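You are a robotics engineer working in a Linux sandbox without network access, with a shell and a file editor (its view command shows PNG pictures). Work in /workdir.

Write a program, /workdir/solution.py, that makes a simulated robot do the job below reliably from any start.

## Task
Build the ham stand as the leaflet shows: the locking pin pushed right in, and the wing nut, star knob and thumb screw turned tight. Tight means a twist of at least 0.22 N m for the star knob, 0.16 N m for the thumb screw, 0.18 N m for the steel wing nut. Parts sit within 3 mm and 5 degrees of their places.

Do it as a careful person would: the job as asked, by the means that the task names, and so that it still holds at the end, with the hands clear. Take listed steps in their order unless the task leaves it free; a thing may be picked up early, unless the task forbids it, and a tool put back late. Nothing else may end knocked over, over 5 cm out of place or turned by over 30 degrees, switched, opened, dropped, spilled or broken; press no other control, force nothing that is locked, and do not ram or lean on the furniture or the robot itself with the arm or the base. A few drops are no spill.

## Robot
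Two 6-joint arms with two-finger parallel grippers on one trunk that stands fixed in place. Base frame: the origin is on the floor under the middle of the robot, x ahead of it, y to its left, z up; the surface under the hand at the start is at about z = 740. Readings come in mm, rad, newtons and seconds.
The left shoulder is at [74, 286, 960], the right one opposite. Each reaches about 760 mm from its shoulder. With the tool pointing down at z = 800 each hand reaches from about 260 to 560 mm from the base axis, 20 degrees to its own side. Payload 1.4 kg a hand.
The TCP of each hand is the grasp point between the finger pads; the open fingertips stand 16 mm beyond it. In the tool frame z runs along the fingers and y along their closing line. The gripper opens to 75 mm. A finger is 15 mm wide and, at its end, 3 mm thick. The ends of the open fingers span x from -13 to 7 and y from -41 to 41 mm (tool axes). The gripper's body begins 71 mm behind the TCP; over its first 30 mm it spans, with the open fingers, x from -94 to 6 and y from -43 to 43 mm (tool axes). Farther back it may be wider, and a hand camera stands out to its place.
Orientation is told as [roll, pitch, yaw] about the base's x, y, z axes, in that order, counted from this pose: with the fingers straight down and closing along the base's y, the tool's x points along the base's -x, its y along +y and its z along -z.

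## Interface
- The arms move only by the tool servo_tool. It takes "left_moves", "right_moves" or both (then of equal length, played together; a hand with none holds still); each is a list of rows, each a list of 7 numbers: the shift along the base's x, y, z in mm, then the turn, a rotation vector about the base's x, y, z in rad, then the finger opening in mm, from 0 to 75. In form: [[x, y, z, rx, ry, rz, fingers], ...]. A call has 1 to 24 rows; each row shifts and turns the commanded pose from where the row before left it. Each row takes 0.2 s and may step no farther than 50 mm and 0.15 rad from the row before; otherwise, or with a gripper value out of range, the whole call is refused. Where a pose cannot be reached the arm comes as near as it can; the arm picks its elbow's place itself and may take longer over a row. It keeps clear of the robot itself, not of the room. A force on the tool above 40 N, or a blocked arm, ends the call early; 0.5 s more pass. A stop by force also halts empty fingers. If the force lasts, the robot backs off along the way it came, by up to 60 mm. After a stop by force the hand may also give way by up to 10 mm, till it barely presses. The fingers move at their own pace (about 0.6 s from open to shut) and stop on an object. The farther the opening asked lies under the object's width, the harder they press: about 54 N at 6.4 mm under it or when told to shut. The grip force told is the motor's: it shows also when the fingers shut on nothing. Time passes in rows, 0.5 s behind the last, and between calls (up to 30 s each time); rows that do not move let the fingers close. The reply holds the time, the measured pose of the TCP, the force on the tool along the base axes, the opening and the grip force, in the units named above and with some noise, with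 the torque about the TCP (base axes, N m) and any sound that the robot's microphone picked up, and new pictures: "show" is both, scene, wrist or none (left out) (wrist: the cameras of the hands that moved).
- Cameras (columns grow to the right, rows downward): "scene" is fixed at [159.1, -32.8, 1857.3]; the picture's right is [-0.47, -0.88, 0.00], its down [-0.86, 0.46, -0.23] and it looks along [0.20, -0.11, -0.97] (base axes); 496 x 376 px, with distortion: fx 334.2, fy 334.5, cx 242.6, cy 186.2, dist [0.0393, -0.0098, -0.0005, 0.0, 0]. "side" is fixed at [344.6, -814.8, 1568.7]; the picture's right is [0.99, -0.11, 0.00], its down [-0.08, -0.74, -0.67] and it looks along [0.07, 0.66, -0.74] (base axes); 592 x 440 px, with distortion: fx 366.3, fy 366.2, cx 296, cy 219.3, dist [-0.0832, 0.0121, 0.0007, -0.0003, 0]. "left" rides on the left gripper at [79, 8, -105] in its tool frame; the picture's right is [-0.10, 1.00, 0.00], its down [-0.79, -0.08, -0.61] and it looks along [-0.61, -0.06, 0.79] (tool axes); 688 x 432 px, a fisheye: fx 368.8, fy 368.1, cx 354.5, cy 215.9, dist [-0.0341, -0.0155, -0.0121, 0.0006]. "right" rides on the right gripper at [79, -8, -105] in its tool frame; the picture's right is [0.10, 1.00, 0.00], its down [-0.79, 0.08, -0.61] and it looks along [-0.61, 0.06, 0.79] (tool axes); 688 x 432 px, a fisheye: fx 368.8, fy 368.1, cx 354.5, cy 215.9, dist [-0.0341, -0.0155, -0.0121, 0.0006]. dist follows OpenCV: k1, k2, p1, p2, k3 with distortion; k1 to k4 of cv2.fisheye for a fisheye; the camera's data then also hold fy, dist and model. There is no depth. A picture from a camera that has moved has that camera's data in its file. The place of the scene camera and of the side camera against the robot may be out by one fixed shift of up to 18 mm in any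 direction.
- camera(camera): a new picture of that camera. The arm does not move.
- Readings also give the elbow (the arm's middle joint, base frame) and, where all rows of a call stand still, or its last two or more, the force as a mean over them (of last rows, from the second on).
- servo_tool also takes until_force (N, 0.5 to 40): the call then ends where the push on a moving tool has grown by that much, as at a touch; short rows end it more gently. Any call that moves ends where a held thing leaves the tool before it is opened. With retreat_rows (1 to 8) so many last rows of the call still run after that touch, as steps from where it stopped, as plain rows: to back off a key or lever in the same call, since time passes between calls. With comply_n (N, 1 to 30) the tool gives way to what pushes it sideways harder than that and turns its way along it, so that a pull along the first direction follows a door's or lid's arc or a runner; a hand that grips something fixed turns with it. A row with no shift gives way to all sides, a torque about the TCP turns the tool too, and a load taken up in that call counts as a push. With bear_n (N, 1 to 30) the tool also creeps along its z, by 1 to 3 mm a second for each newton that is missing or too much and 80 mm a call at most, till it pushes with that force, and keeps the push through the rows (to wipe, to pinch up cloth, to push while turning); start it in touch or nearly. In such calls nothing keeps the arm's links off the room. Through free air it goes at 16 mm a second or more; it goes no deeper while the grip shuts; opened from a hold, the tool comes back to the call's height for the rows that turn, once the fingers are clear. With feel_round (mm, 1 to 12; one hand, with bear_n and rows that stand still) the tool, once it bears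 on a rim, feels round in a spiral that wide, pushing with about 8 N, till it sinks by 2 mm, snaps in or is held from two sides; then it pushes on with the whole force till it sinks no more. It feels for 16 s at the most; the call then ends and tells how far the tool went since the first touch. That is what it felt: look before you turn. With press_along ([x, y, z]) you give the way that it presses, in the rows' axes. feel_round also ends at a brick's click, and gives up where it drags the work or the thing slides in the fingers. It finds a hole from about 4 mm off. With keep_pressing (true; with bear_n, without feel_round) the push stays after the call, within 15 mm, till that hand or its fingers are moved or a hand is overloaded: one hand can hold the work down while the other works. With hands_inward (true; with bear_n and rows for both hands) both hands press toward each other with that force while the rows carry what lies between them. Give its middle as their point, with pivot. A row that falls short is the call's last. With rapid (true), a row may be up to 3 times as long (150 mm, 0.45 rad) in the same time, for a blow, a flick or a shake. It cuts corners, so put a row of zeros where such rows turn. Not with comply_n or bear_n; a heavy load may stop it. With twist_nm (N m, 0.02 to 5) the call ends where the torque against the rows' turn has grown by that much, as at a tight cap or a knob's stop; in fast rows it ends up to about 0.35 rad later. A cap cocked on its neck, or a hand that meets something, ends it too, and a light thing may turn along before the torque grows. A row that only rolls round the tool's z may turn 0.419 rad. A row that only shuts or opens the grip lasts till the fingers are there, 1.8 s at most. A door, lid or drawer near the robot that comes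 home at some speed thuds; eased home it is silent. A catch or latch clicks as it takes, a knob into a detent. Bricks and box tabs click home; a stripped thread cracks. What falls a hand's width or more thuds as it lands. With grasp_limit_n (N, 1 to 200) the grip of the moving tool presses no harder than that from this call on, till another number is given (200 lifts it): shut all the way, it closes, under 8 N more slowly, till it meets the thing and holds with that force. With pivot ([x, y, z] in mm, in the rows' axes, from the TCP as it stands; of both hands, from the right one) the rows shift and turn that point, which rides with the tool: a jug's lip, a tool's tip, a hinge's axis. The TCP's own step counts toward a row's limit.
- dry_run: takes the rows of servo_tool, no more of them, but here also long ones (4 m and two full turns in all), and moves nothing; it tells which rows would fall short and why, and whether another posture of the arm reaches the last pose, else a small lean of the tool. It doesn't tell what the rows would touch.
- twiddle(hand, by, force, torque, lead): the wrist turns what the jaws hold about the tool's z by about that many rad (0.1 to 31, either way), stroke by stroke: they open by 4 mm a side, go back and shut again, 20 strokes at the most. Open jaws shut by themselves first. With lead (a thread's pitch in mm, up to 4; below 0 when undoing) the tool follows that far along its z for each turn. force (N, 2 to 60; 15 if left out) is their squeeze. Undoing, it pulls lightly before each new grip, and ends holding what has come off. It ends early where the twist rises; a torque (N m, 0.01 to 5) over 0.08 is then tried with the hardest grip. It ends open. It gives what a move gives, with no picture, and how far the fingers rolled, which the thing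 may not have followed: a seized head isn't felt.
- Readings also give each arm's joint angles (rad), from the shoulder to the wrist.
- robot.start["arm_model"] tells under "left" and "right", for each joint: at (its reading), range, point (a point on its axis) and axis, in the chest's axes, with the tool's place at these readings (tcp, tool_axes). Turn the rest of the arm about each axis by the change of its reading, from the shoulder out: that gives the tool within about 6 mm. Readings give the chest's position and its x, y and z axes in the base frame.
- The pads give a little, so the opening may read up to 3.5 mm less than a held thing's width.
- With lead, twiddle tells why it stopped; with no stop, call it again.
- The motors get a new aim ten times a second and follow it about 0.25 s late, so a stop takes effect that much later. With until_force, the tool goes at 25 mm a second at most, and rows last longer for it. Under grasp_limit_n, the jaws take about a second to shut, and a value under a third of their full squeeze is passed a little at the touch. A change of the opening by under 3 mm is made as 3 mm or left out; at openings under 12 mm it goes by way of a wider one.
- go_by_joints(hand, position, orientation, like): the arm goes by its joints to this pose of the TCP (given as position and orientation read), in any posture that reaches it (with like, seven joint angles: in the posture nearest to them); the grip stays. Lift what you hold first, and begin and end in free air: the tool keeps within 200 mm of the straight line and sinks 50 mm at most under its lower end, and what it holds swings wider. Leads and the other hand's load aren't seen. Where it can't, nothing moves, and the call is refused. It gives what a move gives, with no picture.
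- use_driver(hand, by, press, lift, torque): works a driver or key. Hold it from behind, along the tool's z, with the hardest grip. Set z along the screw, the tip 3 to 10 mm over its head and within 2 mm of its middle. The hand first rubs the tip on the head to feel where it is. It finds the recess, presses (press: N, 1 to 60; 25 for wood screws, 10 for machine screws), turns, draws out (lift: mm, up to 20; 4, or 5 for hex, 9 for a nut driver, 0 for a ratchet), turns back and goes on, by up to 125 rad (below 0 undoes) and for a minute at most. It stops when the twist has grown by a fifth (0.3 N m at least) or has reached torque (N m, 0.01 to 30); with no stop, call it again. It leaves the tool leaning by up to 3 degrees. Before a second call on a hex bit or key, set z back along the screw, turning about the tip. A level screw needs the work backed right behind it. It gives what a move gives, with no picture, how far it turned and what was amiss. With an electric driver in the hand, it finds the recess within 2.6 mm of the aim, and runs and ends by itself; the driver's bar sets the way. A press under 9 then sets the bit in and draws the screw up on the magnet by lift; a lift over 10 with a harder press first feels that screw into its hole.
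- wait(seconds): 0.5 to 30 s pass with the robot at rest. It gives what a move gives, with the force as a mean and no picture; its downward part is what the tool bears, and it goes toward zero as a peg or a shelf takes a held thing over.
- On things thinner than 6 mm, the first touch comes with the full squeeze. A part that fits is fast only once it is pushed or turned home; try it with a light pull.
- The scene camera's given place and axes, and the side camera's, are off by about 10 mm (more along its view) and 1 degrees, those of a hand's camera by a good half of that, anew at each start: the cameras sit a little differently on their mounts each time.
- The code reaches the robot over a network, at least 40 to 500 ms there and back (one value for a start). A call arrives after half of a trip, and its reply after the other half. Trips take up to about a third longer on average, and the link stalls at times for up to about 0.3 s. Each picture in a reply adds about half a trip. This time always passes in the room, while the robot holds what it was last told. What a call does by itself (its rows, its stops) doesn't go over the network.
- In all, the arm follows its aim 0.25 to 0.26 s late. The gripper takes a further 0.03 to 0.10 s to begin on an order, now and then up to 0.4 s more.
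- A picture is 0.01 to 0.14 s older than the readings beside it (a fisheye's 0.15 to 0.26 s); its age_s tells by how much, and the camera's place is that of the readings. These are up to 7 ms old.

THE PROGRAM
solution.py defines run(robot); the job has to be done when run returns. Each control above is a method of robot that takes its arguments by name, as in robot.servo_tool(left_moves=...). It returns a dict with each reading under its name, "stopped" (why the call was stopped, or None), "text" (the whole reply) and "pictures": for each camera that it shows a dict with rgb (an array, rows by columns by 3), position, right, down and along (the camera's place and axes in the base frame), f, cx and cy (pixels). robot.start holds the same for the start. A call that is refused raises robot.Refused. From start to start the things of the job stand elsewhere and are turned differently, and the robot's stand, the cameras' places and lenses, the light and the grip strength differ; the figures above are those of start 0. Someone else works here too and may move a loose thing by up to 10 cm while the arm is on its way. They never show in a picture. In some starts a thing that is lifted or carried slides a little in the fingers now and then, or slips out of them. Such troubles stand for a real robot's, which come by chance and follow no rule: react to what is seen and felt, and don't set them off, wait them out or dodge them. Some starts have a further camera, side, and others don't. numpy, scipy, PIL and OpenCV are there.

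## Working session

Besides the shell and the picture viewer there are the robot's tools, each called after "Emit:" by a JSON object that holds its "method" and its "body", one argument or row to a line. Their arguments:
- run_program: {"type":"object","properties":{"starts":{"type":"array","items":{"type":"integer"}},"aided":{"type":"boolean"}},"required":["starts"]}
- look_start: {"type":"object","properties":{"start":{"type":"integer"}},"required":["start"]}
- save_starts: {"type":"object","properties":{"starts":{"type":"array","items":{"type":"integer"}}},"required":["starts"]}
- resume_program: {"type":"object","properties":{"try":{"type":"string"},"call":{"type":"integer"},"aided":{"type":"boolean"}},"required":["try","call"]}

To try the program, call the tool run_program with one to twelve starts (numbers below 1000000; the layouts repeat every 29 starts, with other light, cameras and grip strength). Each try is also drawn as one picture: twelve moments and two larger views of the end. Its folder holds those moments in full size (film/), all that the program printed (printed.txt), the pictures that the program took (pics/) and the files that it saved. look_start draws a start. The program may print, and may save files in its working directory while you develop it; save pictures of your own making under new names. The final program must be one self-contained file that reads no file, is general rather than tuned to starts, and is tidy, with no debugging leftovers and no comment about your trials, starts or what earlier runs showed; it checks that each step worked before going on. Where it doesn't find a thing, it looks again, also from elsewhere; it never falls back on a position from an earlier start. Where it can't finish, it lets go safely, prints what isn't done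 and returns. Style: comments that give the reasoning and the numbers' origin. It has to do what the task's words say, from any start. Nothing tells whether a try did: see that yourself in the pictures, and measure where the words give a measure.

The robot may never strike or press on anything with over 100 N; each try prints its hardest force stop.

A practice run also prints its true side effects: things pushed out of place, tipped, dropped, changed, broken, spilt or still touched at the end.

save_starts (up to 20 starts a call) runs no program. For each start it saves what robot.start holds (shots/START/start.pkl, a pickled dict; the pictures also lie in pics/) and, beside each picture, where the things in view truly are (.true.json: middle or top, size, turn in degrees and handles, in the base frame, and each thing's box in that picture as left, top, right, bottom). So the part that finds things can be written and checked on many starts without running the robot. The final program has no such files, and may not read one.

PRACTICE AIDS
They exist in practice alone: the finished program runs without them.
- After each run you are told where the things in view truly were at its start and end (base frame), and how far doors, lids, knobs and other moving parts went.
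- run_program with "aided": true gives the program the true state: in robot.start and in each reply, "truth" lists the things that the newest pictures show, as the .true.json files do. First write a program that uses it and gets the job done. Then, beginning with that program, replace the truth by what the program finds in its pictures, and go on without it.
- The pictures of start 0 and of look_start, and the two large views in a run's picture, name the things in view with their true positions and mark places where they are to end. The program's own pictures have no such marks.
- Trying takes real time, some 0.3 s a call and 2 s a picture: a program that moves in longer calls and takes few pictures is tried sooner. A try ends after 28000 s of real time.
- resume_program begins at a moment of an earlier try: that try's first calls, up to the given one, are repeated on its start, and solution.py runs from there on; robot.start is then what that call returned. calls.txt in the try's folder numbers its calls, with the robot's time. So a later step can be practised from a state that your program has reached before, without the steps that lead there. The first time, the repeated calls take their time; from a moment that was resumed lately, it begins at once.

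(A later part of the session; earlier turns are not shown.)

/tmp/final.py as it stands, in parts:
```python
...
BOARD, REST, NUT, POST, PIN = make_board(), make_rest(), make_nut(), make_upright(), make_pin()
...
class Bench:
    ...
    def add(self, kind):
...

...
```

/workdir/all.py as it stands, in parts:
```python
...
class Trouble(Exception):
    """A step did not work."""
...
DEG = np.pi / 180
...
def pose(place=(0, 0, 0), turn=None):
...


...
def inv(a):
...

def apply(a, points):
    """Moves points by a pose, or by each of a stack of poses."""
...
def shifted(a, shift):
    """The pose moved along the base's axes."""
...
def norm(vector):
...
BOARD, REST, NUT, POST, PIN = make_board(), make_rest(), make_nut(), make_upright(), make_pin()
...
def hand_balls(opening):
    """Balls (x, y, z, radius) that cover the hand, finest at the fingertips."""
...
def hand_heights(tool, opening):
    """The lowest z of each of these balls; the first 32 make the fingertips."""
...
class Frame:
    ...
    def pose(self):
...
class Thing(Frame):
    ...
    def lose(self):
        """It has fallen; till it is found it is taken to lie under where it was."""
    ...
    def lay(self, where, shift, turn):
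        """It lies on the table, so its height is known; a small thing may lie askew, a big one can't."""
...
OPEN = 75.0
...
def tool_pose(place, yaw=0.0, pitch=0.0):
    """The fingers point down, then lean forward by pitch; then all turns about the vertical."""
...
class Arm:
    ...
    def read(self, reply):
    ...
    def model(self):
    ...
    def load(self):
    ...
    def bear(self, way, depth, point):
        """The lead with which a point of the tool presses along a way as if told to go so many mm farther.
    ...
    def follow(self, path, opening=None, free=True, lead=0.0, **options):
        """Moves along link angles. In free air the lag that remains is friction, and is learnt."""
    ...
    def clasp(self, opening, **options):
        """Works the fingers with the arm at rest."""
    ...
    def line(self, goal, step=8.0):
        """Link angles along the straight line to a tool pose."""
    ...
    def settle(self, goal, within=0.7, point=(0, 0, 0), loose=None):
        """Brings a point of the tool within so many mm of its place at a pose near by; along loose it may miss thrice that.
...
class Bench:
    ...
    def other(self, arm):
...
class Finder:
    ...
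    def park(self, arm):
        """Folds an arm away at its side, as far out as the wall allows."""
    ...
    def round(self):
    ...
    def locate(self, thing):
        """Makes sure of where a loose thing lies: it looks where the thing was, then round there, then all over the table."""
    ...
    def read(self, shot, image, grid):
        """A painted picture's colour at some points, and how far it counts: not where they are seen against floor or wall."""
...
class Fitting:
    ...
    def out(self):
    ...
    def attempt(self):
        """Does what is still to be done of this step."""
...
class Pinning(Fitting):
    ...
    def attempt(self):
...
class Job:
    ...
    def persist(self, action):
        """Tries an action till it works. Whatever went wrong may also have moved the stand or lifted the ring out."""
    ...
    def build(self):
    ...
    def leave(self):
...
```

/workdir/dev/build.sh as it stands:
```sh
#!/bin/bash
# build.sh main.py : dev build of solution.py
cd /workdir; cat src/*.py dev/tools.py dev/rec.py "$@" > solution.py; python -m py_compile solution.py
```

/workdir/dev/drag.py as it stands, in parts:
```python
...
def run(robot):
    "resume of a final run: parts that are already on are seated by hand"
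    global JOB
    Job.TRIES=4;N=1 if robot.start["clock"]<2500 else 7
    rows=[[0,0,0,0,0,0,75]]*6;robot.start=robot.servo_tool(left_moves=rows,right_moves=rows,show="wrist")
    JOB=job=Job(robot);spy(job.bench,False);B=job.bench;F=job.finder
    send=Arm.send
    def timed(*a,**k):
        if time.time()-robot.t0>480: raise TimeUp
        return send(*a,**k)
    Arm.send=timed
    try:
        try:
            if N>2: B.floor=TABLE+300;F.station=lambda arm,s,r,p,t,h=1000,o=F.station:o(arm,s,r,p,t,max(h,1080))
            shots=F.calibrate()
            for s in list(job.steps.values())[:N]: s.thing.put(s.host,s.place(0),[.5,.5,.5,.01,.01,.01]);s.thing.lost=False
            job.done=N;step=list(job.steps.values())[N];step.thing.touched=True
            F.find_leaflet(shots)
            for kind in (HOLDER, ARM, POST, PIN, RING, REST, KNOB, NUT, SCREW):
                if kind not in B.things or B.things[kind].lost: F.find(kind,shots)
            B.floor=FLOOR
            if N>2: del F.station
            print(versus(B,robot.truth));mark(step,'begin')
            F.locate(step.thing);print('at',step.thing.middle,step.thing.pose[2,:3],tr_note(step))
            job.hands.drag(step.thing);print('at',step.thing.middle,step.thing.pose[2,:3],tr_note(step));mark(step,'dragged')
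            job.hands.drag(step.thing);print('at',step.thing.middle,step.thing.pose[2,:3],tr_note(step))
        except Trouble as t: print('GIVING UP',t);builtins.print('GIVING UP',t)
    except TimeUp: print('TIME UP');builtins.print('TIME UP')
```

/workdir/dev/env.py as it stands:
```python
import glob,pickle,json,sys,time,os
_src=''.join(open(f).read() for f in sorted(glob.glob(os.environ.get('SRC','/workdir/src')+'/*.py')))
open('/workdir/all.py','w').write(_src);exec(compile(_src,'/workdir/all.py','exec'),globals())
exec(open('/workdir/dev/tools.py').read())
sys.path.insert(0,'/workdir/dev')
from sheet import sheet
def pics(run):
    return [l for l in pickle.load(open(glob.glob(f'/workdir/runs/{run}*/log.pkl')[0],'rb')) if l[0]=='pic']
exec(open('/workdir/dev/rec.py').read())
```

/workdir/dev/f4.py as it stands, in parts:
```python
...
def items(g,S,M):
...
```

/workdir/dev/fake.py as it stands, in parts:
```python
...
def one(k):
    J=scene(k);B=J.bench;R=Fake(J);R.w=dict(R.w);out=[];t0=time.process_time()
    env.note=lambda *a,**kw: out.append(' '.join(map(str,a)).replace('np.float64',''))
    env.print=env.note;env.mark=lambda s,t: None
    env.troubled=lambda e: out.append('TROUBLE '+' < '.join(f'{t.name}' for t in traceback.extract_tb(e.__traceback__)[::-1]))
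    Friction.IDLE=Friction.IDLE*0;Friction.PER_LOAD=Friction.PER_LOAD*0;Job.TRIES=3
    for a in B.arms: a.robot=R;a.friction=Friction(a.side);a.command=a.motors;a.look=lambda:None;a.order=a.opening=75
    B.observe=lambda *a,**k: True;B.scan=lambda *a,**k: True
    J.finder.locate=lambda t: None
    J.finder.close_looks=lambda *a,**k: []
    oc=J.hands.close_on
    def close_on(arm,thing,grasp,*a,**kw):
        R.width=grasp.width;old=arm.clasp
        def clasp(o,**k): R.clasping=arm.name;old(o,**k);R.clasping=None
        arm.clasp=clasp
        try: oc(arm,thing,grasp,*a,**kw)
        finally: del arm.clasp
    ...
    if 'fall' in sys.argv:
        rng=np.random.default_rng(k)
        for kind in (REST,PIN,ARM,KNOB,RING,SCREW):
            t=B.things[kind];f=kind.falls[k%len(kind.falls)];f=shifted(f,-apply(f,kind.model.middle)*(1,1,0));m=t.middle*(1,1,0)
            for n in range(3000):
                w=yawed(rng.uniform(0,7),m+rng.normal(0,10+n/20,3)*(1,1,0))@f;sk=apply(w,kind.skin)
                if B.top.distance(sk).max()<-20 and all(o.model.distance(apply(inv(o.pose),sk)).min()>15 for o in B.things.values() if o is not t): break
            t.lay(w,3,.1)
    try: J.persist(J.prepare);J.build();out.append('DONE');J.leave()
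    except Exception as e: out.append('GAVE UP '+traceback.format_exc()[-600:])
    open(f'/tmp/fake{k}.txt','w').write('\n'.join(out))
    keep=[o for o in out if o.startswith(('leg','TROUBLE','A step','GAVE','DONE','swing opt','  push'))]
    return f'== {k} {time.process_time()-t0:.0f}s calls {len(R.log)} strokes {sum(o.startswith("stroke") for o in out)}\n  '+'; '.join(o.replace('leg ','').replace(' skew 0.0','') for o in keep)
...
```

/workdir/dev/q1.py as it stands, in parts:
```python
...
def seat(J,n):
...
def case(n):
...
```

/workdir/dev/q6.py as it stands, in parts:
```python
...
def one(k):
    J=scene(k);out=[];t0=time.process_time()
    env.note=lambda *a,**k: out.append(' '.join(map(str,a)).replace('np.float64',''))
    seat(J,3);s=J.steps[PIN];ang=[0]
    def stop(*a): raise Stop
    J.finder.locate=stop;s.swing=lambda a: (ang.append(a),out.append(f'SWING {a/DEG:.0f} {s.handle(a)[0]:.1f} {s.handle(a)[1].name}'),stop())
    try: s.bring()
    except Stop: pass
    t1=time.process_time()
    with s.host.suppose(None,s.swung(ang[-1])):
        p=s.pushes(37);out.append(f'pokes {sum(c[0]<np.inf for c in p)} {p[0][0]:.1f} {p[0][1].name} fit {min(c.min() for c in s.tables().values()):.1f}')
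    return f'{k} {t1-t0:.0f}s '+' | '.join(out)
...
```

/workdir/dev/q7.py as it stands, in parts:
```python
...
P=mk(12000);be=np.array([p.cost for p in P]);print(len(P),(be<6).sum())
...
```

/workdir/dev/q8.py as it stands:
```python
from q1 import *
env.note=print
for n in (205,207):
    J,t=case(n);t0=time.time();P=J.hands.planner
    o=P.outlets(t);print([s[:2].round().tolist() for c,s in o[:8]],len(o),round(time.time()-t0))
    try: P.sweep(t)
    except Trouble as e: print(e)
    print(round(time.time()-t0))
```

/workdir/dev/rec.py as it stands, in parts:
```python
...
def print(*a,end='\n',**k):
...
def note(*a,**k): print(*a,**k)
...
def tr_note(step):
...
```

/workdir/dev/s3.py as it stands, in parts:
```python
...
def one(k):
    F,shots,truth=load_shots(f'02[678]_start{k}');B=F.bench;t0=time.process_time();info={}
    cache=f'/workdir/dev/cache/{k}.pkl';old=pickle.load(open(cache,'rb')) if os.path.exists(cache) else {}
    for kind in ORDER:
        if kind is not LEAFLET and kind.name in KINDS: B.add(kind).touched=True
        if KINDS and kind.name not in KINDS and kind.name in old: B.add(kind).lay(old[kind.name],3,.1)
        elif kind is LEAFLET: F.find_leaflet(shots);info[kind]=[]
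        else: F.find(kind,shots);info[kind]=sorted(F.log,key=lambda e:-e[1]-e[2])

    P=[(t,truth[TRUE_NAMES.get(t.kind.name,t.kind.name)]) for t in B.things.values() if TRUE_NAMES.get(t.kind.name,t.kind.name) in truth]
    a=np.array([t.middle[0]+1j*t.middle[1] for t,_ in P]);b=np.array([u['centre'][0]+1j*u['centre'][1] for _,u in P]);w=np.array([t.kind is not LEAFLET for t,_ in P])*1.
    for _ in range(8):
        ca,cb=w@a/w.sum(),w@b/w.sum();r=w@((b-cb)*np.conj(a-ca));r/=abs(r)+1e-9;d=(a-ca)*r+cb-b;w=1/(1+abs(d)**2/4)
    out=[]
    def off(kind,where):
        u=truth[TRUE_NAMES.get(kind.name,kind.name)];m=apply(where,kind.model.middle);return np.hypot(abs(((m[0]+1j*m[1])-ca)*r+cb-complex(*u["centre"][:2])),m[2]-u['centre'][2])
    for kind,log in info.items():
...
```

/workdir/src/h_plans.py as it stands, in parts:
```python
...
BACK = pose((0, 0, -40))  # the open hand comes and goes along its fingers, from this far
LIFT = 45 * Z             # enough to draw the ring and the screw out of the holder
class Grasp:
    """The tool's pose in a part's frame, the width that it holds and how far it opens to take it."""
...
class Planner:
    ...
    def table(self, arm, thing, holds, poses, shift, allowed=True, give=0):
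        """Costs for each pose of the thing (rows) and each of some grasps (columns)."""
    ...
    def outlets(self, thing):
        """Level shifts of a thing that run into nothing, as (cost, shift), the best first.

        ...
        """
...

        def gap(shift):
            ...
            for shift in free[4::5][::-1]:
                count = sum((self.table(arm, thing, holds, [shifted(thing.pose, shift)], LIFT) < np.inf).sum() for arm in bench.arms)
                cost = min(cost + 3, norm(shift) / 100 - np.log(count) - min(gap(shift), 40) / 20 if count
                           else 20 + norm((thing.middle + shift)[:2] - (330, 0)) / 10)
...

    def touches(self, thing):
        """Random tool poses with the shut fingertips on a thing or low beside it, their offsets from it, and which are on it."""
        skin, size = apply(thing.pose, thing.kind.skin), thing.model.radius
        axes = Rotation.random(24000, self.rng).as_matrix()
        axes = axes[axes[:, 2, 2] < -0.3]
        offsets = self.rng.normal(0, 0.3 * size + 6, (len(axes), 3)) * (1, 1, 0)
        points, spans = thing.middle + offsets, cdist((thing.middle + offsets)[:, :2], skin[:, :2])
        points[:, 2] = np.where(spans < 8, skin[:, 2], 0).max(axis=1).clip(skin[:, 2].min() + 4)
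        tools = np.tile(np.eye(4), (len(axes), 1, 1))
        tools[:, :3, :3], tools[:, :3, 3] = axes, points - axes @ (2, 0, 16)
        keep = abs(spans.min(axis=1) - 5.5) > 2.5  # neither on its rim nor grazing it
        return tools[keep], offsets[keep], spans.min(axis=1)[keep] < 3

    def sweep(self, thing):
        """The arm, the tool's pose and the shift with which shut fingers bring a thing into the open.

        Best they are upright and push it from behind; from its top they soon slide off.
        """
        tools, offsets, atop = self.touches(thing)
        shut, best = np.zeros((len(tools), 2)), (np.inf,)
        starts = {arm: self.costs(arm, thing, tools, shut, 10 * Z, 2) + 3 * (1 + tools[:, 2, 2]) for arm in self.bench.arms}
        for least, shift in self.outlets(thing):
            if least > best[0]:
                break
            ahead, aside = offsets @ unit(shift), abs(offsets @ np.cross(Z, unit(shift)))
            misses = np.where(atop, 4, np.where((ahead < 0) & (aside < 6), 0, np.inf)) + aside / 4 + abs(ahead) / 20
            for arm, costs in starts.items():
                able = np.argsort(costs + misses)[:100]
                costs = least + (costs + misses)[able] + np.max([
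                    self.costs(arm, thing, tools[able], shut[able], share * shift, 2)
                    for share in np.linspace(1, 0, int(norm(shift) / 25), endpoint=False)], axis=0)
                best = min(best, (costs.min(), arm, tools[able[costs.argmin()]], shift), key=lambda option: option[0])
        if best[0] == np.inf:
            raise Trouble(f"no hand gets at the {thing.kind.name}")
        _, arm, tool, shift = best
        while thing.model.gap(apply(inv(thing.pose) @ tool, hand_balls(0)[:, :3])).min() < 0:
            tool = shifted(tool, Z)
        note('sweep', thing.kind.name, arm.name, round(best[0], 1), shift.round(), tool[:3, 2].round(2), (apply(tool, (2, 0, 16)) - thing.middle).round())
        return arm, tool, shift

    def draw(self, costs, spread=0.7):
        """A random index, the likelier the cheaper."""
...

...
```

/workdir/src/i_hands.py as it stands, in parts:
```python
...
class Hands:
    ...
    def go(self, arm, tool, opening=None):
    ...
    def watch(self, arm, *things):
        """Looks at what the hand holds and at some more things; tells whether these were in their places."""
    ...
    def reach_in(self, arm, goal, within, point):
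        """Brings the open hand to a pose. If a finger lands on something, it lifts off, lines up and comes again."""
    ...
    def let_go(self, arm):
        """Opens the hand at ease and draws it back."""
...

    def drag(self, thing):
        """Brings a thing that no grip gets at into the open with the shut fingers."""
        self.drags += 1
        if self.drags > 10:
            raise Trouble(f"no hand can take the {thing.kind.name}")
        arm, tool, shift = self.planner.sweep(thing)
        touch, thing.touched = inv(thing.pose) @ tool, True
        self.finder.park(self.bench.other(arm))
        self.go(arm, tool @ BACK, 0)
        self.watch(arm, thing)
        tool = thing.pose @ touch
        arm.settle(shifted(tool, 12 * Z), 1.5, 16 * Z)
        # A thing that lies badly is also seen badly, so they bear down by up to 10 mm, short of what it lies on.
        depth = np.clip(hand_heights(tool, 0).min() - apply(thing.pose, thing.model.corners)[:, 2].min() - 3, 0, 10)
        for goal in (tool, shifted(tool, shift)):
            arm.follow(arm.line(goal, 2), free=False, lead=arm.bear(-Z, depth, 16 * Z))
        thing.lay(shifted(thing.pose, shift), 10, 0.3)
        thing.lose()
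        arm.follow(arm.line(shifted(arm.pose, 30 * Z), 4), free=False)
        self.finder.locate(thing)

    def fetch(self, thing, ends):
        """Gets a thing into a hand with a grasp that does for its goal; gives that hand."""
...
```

```bash
cd /workdir; export OMP_NUM_THREADS=1; python - <<'E'
import sys; sys.path.insert(0,'/workdir/dev'); from ed import sub
f='src/h_plans.py';s=open(f).read()
a=s.index('    def touches(self, thing):');b=s.index('    def draw(self, costs')
s=s[:a]+'''    def touches(self, thing):
        """Rough holds that don't need to know how a thing lies, as tool poses, openings and costs.

        Best the open fingers stand on both sides of all of it; else the shut ones bear on its top.
        """
        skin, middle = apply(thing.pose, thing.kind.skin), thing.middle
        tops = skin[np.linalg.norm((skin - middle)[:, :2], axis=1) < 0.6 * thing.model.radius]
        tops, found = tops[tops[:, 2] >= np.median(tops[:, 2])], []
        for axes in Rotation.random(16000, self.rng).as_matrix():
            opening = 10 * np.ceil(abs((skin - middle) @ axes[:, 1]).max() / 5 + 1.4)
            if axes[2, 2] < -0.3 and abs(axes[2, 1]) < 0.08 and opening < OPEN:
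                tool = pose(middle - 10 * axes[:, 2], axes)
                tool[2, 3] += skin[:, 2].min() + 2.5 - hand_heights(tool, opening).min()
                found.append((tool, opening, 3 * (1 + axes[2, 2])))
            if axes[2, 2] < -0.3:
                found.append((pose(self.rng.choice(tops) - axes @ (2, 0, 16), axes), 0, 8 + 3 * (1 + axes[2, 2])))
        return map(np.array, zip(*found))

    def sweep(self, thing):
        """The arm, the tool's pose, the opening and the shift with which to draw a thing into the open."""
        tools, openings, efforts = self.touches(thing)
        widths, best = np.column_stack([openings, openings]), (np.inf,)
        starts = {arm: efforts + self.costs(arm, thing, tools, widths, 10 * Z, 2) for arm in self.bench.arms}
        for least, shift in self.outlets(thing):
            for arm, costs in starts.items() if least < best[0] else ():
                able = np.argsort(costs)[:150]
                costs = costs[able] + np.max([self.costs(arm, thing, tools[able], widths[able], share * shift, 2)
                                              for share in np.linspace(0, 1, int(norm(shift) / 25) + 1)[1:]], axis=0)
                best = min(best, (least + costs.min(), arm, able[costs.argmin()], shift), key=lambda option: option[0])
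        if best[0] == np.inf:
            raise Trouble(f"no hand gets at the {thing.kind.name}")
        _, arm, index, shift = best
        tool = tools[index]
        while thing.model.gap(apply(inv(thing.pose) @ tool, hand_balls(openings[index])[:, :3])).min() < 0:
            tool = shifted(tool, Z)
        note('sweep', thing.kind.name, arm.name, round(best[0], 1), shift.round(), tool[:3, 1:3].T.round(2).tolist(), openings[index], (apply(tool, (2, 0, 16)) - thing.middle).round())
        return arm, tool, openings[index], shift

'''+s[b:]
open(f,'w').write(s)
f='src/i_hands.py';s=open(f).read()
a=s.index('    def drag(self, thing):');b=s.index('    def fetch(self, thing, ends):')
s=s[:a]+'''    def drag(self, thing):
        """Draws a thing that no proper grip gets at into the open."""
        self.drags += 1
        if self.drags > 10:
            raise Trouble(f"no hand can take the {thing.kind.name}")
        arm, tool, opening, shift = self.planner.sweep(thing)
        was, thing.touched, arm.grip = thing.middle, True, Grasp(inv(thing.pose) @ tool, 0, 10, opening)
        self.finder.park(self.bench.other(arm))
        self.go(arm, tool @ BACK, opening)
        self.watch(arm, thing)
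        tool = shifted(tool, (thing.middle - was) * (1, 1, 0))
        arm.settle(shifted(tool, 8 * Z), 1.5, 16 * Z)
        arm.follow(arm.line(tool, 2), free=False)
        arm.clasp(0)
        # A thing that lies badly is also seen badly, so shut fingertips bear down by as much as 7 mm.
        arm.follow(arm.line(shifted(tool, shift), 2), free=False, lead=arm.bear(-Z, 7 * (not opening), 16 * Z))
        thing.lay(shifted(thing.pose, shift), 10, 0.3)
        self.let_go(arm)
        thing.lose()
        self.finder.locate(thing)

'''+s[b:]
open(f,'w').write(s)
sub('dev/drag.py',"            job.hands.drag(step.thing);print('at',step.thing.middle,step.thing.pose[2,:3],tr_note(step))\n","")
E
cd dev; sed -i 's/    o=P.outlets.*//' q8.py; python q8.py; cd ..; dev/build.sh dev/drag.py
```

```text
sweep wing nut left -2.2 [-17.  47.   0.] [[0.95, 0.31, -0.01], [0.27, -0.84, -0.47]] 40.0 [ 1. -4. 26.]
79
sweep thumb screw left 19.3 [ 17. -47.   0.] [[-0.68, 0.1, -0.72], [0.66, -0.34, -0.67]] 0.0 [ 4. -5. 10.]
20
```

```bash
cd /workdir; export OMP_NUM_THREADS=1; python - <<'E'
import sys; sys.path.insert(0,'/workdir/dev'); from ed import sub
sub('src/h_plans.py',"- hand_heights(tool, opening).min()\n                found","- hand_heights(tool, opening)[:32].min()\n                found")
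E
cd dev; cat > q11.py <<'E'
from q1 import *
env.note=print
J,t=case(205);P=J.hands.planner;t0=time.time()
tools,op,ef=P.touches(t);print(len(tools),(op>0).sum(),time.time()-t0)
k=op>0;w=np.column_stack([op,op])
for a in J.bench.arms:
    c=ef[k]+P.costs(a,t,tools[k],w[k],10*Z,2);i=np.argsort(c)[:4];print(a.name,(c<np.inf).sum(),c[i].round(1),tools[k][i][:,:3,2].round(2).tolist(),op[k][i])
P.sweep(t);print(time.time()-t0)
E
python q11.py
```

```text
6113 492 0.349109411239624
left 4 [0.9 0.9 1.  1.4] [[0.07, 0.08, -0.99], [0.06, 0.01, -1.0], [0.04, -0.04, -1.0], [-0.08, 0.0, -1.0]] [40. 50. 40. 50.]
right 1 [1.1 inf inf inf] [[0.07, -0.03, -1.0], [0.53, 0.05, -0.85], [0.07, 0.11, -0.99], [0.44, -0.21, -0.87]] [30. 40. 50. 30.]
sweep wing nut left -0.8 [-17.  47.   0.] [[0.05, -1.0, 0.08], [-0.05, -0.08, -1.0]] 40.0 [ 2. -0. -6.]
109.5993423461914
```

```bash
cd /workdir; export OMP_NUM_THREADS=1; python - <<'E'
f='src/h_plans.py';s=open(f).read()
a=s.index('    def touches(self, thing):');b=s.index('    def draw(self, costs')
s=s[:a]+'''    def touches(self, thing):
        """Two lists of rough holds, as (tool pose, opening), that don't need to know how a thing lies.

        In the first the open fingers stand on both sides of all of it; in the second the shut ones bear on its top.
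        """
        skin, middle, pinches = apply(thing.pose, thing.kind.skin), thing.middle, []
        for yaw, pitch in itertools.product(np.arange(0, 360, 7.5) * DEG, np.arange(-70, 71, 7) * DEG):
            tool = tool_pose(middle, yaw, pitch) @ pose(-10 * Z)
            opening = min(10 * np.ceil(abs((skin - middle) @ tool[:3, 1]).max() / 5 + 1.4), OPEN)
            pinches.append((shifted(tool, Z * (skin[:, 2].min() + 2.5 - hand_heights(tool, opening)[:32].min())), opening))
        tops = skin[np.linalg.norm((skin - middle)[:, :2], axis=1) < 0.6 * thing.model.radius]
        tops = tops[tops[:, 2] >= np.median(tops[:, 2])]
        return pinches, [(pose(self.rng.choice(tops) - axes @ (2, 0, 16), axes), 0)
                         for axes in Rotation.random(16000, self.rng).as_matrix() if axes[2, 2] < -0.3]

    def sweep(self, thing):
        """The arm, the tool's pose, the opening and the shift with which to draw a thing into the open."""
        outlets = self.outlets(thing)
        for touches in self.touches(thing) if outlets else ():
            tools, widths = np.array([tool for tool, _ in touches]), np.array([(width, width) for _, width in touches])
            best = (np.inf,)
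            for arm in self.bench.arms:
                starts = 3 * (1 + tools[:, 2, 2]) + self.costs(arm, thing, tools, widths, 10 * Z, 2)
                able = np.argsort(starts)[:150]
                for least, shift in itertools.takewhile(lambda outlet: outlet[0] < best[0], outlets):
                    costs = starts[able] + np.max([self.costs(arm, thing, tools[able], widths[able], share * shift, 2)
                                                   for share in np.linspace(0, 1, int(norm(shift) / 25) + 1)[1:]], axis=0)
                    best = min(best, (least + costs.min(), arm, *touches[able[costs.argmin()]], shift), key=lambda way: way[0])
            if best[0] < np.inf:
                _, arm, tool, opening, shift = best
                while thing.model.gap(apply(inv(thing.pose) @ tool, hand_balls(opening)[:, :3])).min() < 0:
                    tool = shifted(tool, Z)
                note('sweep', thing.kind.name, arm.name, round(best[0], 1), shift.round(), tool[:3, 1:3].T.round(2).tolist(), opening, (apply(tool, (2, 0, 16)) - thing.middle).round())
                return arm, tool, opening, shift
        raise Trouble(f"no hand gets at the {thing.kind.name}")

'''+s[b:]
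open(f,'w').write(s)
E
cd dev; timeout 100 python q8.py; cd ..; dev/build.sh dev/drag.py
```

```text
sweep wing nut left -1.3 [-9. 49.  0.] [[0.13, -0.99, 0.0], [0.0, 0.0, -1.0]] 50.0 [ 2.  0. -8.]
29
sweep thumb screw left 11.3 [ 17. -47.   0.] [[-0.68, 0.1, -0.72], [0.66, -0.34, -0.67]] 0 [ 4. -5. 10.]
30
```

Emit:
{"method": "resume_program", "body": {
  "try": "072_start205",
  "call": 381,
  "aided": true
}}

```text
start 205: the program ran to its end; ended at 2259 s after 100 calls; force stops 0; side effects: none; picture: runs/077_start205/film.png
truly, at the start (base frame, mm): stand board middle [384.0, -56.0, 772.0], turned -94.0 degrees; spiked rest middle [311.0, 329.0, 765.0], turned 131.0 degrees; upright middle [549.0, 389.0, 832.0], turned 27.0 degrees; locking pin middle [302.0, -347.0, 751.0], turned -161.0 degrees; wooden arm middle [442.0, -303.0, 750.0], turned 1.0 degrees; hoof ring middle [456.0, 262.0, 818.0], turned -91.0 degrees; steel wing nut middle [238.0, -30.0, 747.0], turned -108.0 degrees; star knob middle [498.0, -411.0, 751.0], turned 135.0 degrees; thumb screw middle [552.0, 264.0, 748.0], turned -160.0 degrees; pine holder middle [456.0, 267.0, 762.0], turned -91.0 degrees
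truly, at the end (base frame, mm): stand board middle [385.0, -56.0, 772.0], turned -94.0 degrees; spiked rest middle [393.0, 58.0, 789.0], turned -95.0 degrees; upright middle [549.0, 389.0, 832.0], turned 27.0 degrees; locking pin middle [302.0, -347.0, 751.0], turned -161.0 degrees; wooden arm middle [442.0, -303.0, 750.0], turned 1.0 degrees; hoof ring middle [456.0, 262.0, 818.0], turned -91.0 degrees; steel wing nut middle [282.0, -121.0, 751.0], turned 129.0 degrees; star knob middle [498.0, -411.0, 751.0], turned 135.0 degrees; thumb screw middle [552.0, 264.0, 748.0], turned -160.0 degrees; pine holder middle [456.0, 267.0, 762.0], turned -91.0 degrees; leaflet middle [727.0, -21.0, 873.0], turned -104.0 degrees
```

```bash
cd /workdir; cut -c1-220 runs/077_start205/log.txt | sed 's/np.float64//g'; cd dev; export OMP_NUM_THREADS=1; cat > q10.py <<'E'
from env import *
L=pickle.load(open('/workdir/runs/077_start205/rec.pkl','rb'))
for i in range(62,len(L)):
  n,kw,r=L[i]
  for h in('left','right'):
    m=kw.get(h+'_moves');t=[x for x in r.get('truth',[]) if 'nut' in x['name']]
    if m and r[h+'_position'][2]<830: print(i,h,len(m),np.round(np.sum(m,0)[:3],1),r[h+'_position'],np.round(r[h+'_ft_force'],0),r[h+'_opening'],t[0]['centre'] if t and r['pictures'] else '')
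E
python q10.py
```

```text
 rest 1,-1,0 1 | board 1,-0,3 -0 | g nut 4,-0,-4 11 | right -0,0,0 1 | g pin -0,-1,-0 -1 | n arm -0,-1,0 -1 |  knob -2,1,0 23 |  ring 1,2,1 180 | screw -3,1,0 -0 | aflet -7,-1,-12 -0 | older 1,2,0 -0 n=11
[58] t=164  == ck begin1 call 58
confirm wing nut 2 2 [-7.3]
at [ 295.01  -109.225  747.115] [-0.308  0.951 -0.011] wing nut in board [ 59.8 -95.1  11. ] yaw -121 tilt 63 foot [731.0, 772.0]
sweep wing nut left 1.6 [-17.  98.   0.] [[0.13, -0.99, 0.0], [0.0, 0.0, -1.0]] 50.0 [ 2.  0. -5.]
blocked [-3.4 -0.5 11.3 -0.1 -1.2  0.2] [-3.  4. 13.]
confirm wing nut 2 2 [6.8]
at [ 290.77  -121.279  750.543] [-0.013 -0.019  1.   ] wing nut in board [ 72.  -98.2  11. ] yaw -137 tilt 0 foot [740.0, 761.0]
[100] t=375  == ck dragged1 call 100
calls 101 pics 0 real 375 robot 143 clock 2258.6
62 right 2 [7.2 0.1 8.1] [298.9, -127.9, 804.5] [ 0. -1.  0.] 0.0 [286.0, -109.0, 751.0]
64 right 13 [  3.8 -22.3 -38. ] [292.8, -118.2, 801.4] [ 1. -0.  1.] 0.0 
65 right 2 [9.  7.4 7.8] [293.3, -117.6, 801.3] [0. 0. 0.] 0.0 [286.0, -109.0, 751.0]
68 left 20 [-119.9 -273.5 -134.1] [285.2, -104.5, 795.3] [-2.  4.  1.] 49.5 
69 left 2 [2.4 5.4 8.7] [286.6, -103.9, 795.9] [-0.  0. -1.] 49.5 [286.0, -109.0, 751.0]
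70 left 6 [  9.7   3.6 -38.4] [296.2, -104.4, 781.6] [-3.  3.  8.] 49.5 
71 left 4 [-6.  -4.3 -9.6] [296.6, -106.5, 781.0] [-2.  4.  9.] 49.5 
72 left 4 [-4.1  3.6 -8.5] [296.3, -106.5, 780.6] [-3.  4. 12.] 49.5 
73 left 2 [11.8 -5.  41.8] [298.0, -106.1, 782.6] [-1. -0.  3.] 49.5 
74 left 13 [ -3.5   9.2 -36.6] [298.2, -106.0, 780.6] [-3.  2. 11.] 49.5 
75 left 2 [0. 0. 0.] [297.1, -120.5, 780.6] [-2. -1. 11.] 0.0 
76 left 24 [-0.2 17.8 36.2] [292.1, -77.0, 775.6] [ 2. -3. -1.] 0.0 
77 left 24 [ -9.   45.9 -10.3] [282.5, -31.1, 766.8] [ 1. -3. -0.] 0.0 
78 left 14 [-4.9 24.8 -5.5] [278.1, -6.7, 763.1] [ 1. -2. -1.] 0.0 
79 left 1 [-0.6  1.2 -1.9] [278.1, -6.6, 763.1] [ 1.  0. -0.] 0.0 
80 left 2 [0. 0. 0.] [278.1, -6.6, 763.2] [ 0.  0. -1.] 49.5 
81 left 10 [21.9 -1.  45.4] [296.7, -3.4, 800.2] [-0.  0. -1.] 49.5 
96 right 24 [  36.1  250.5 -224. ] [286.0, -130.8, 802.8] [-1.  1.  2.] 0.0 
97 right 2 [7.1 0.1 7.6] [286.7, -130.9, 802.6] [ 0.  0. -0.] 0.0 [282.0, -121.0, 751.0]
98 right 24 [-4.6 14.8  5.7] [281.8, -113.3, 812.0] [-2. -3. -1.] 0.0 
99 right 7 [9.7 1.8 0. ] [291.8, -112.7, 811.9] [-1. -2.  1.] 0.0 
100 right 2 [0.3 0.6 3.7] [292.2, -112.6, 811.9] [-0.  0. -0.] 0.0 [282.0, -121.0, 751.0]
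```

```bash
cd /workdir; export OMP_NUM_THREADS=1; python - <<'E'
import sys; sys.path.insert(0,'/workdir/dev'); from ed import sub
f='src/h_plans.py'
sub(f,'''        for yaw, pitch in itertools.product(np.arange(0, 360, 7.5) * DEG, np.arange(-70, 71, 7) * DEG):
            tool = tool_pose(middle, yaw, pitch) @ pose(-10 * Z)
''','''        for yaw, pitch, aside in itertools.product(np.arange(0, 360, 7.5) * DEG, np.arange(-70, 71, 10) * DEG, (0, -6)):
            tool = tool_pose(middle, yaw, pitch) @ pose((aside, 0, -10))
''')
sub(f,'''        for touches in self.touches(thing) if outlets else ():''','''        for touches, give in zip(self.touches(thing), (-3, 1)):  # open fingers that land on a rim come to nothing''')
sub(f,"self.costs(arm, thing, tools, widths, 10 * Z, 2)","self.costs(arm, thing, tools, widths, 10 * Z, give)")
sub(f,"widths[able], share * shift, 2)","widths[able], share * shift, give)")
f='src/i_hands.py'
sub(f,'''        arm.settle(shifted(tool, 8 * Z), 1.5, 16 * Z)
        arm.follow(arm.line(tool, 2), free=False)
        arm.clasp(0)
''','''        arm.settle(shifted(tool, 20 * Z), 2, 16 * Z)
        if opening:
            self.reach_in(arm, tool, 1.5, 16 * Z)
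            arm.clasp(0)
        else:
            arm.follow(arm.line(tool, 2), free=False)
''')
sub('dev/fake.py',"J.finder.locate=lambda t: None","J.finder.locate=lambda t: setattr(t,'lost',False)\n    if 'drag' in sys.argv:\n        J.hands.drags=0;ch=J.hands.planner.choose;seen=set()\n        J.hands.planner.choose=lambda t,e: ch(t,e) if t.kind is not NUT or t in seen else seen.add(t)")
sub('dev/fake.py',"'swing opt','  push'","'swing opt','  push','sweep'")
E
cd dev; (timeout 170 python fake.py short drag 7 > /tmp/f7.txt 2>&1 &) ; timeout 100 python q8.py; cd ..; python dev/final.py; sleep 75; cat /tmp/f7.txt | cut -c1-1500
```

```text
sweep wing nut left 1.3 [ 0. 50.  0.] [[0.13, -0.99, 0.0], [0.0, 0.0, -1.0]] 50.0 [-4. -1. -8.]
44
sweep thumb screw left 11.6 [ 17. -47.   0.] [[-0.68, 0.1, -0.72], [0.66, -0.34, -0.67]] 0 [ 4. -5. 10.]
40
unused local candidates score
unused local candidates score
undefined set()
2992 lines; over 130: 1 over 120: 60 max 133
```

```bash
cd /workdir; export OMP_NUM_THREADS=1; cat /tmp/f7.txt | cut -c1-1500; python - <<'E'
import sys; sys.path.insert(0,'/workdir/dev'); from ed import sub
f='src/h_plans.py'
sub(f,"widths[able], share * shift, give)","widths[able], share * shift, 2)")
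sub(f,'''                count = sum((self.table(arm, thing, holds, [shifted(thing.pose, shift)], LIFT) < np.inf).sum() for arm in bench.arms)
''','''                where = shifted(thing.pose, shift)
                count = sum((self.table(arm, thing, holds, [where], LIFT) < np.inf).sum() for arm in bench.arms)
''')
sub(f,"min(gap(shift), 40) / 20 if count","min(gap(shift), 30) / 8 if count")
E
cd dev; timeout 100 python q8.py;  cd ..; python dev/final.py; cat /tmp/f7.txt | cut -c1-1500; pgrep -f fake.py
```

```text
sweep wing nut left -0.3 [ 0. 50.  0.] [[0.13, -0.99, 0.0], [0.0, 0.0, -1.0]] 50.0 [-4. -1. -8.]
27
sweep thumb screw left 9.7 [ 17. -47.   0.] [[-0.68, 0.1, -0.72], [0.66, -0.34, -0.67]] 0 [ 4. -5. 10.]
34
unused local candidates score
unused local candidates score
undefined set()
2993 lines; over 130: 0 over 120: 58 max 130
```

```bash
cd /workdir/dev; export OMP_NUM_THREADS=1; python - <<'E'
s=open('fake.py').read()
s=s.replace("try: J.persist(J.prepare);J.build();out.append('DONE');J.leave()","""try:
        from q1 import seat
        J.hands.drags=0
        if k==0: seat(J,3);J.steps[PIN].attempt()
        else: J.hands.drag(B.things[NUT]);J.hands.planner.touches=lambda t,o=J.hands.planner.touches:[o(t)[1][:400]]*2;J.hands.drag(B.things[NUT])
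        out.append('DONE')""")
open('fake2.py','w').write(s)
E
timeout 110 python fake2.py 0 1 | cut -c1-900
```

```text
== 0 57s calls 45 strokes 0
  swing options [((2.8), 0)]; locking pin 3.9 right w 7.6 spot 0.0 0.0 1.0; locking pin 0.8 right w 21.6 direct;   push 6.1 -10.5 [0. 0. 0.]; DONE
== 1 65s calls 18 strokes 0
  sweep wing nut right -5.7 [ 32. -38.   0.] [[-0.71, 0.71, 0.0], [0.12, 0.12, -0.98]] 60.0 [-1. -1. -3.]; sweep wing nut right -6.1 [ -0. -50.   0.] [[0.56, 0.82, 0.14], [0.05, 0.14, -0.99]] 0 [4. 3. 7.]; DONE
```

```bash
cd /workdir; export OMP_NUM_THREADS=1; python dev/final.py; cp -r src old/src_078; cp solution.py old/final_078.py; grep -c "note(\|Recorder" solution.py; python -c "import solution; print(solution.run)"; pgrep -f "fake|q9"
```

```text
unused local candidates score
unused local candidates score
undefined set()
2993 lines; over 130: 0 over 120: 58 max 130
0
<function run at 0x7f9c87360cc0>
```

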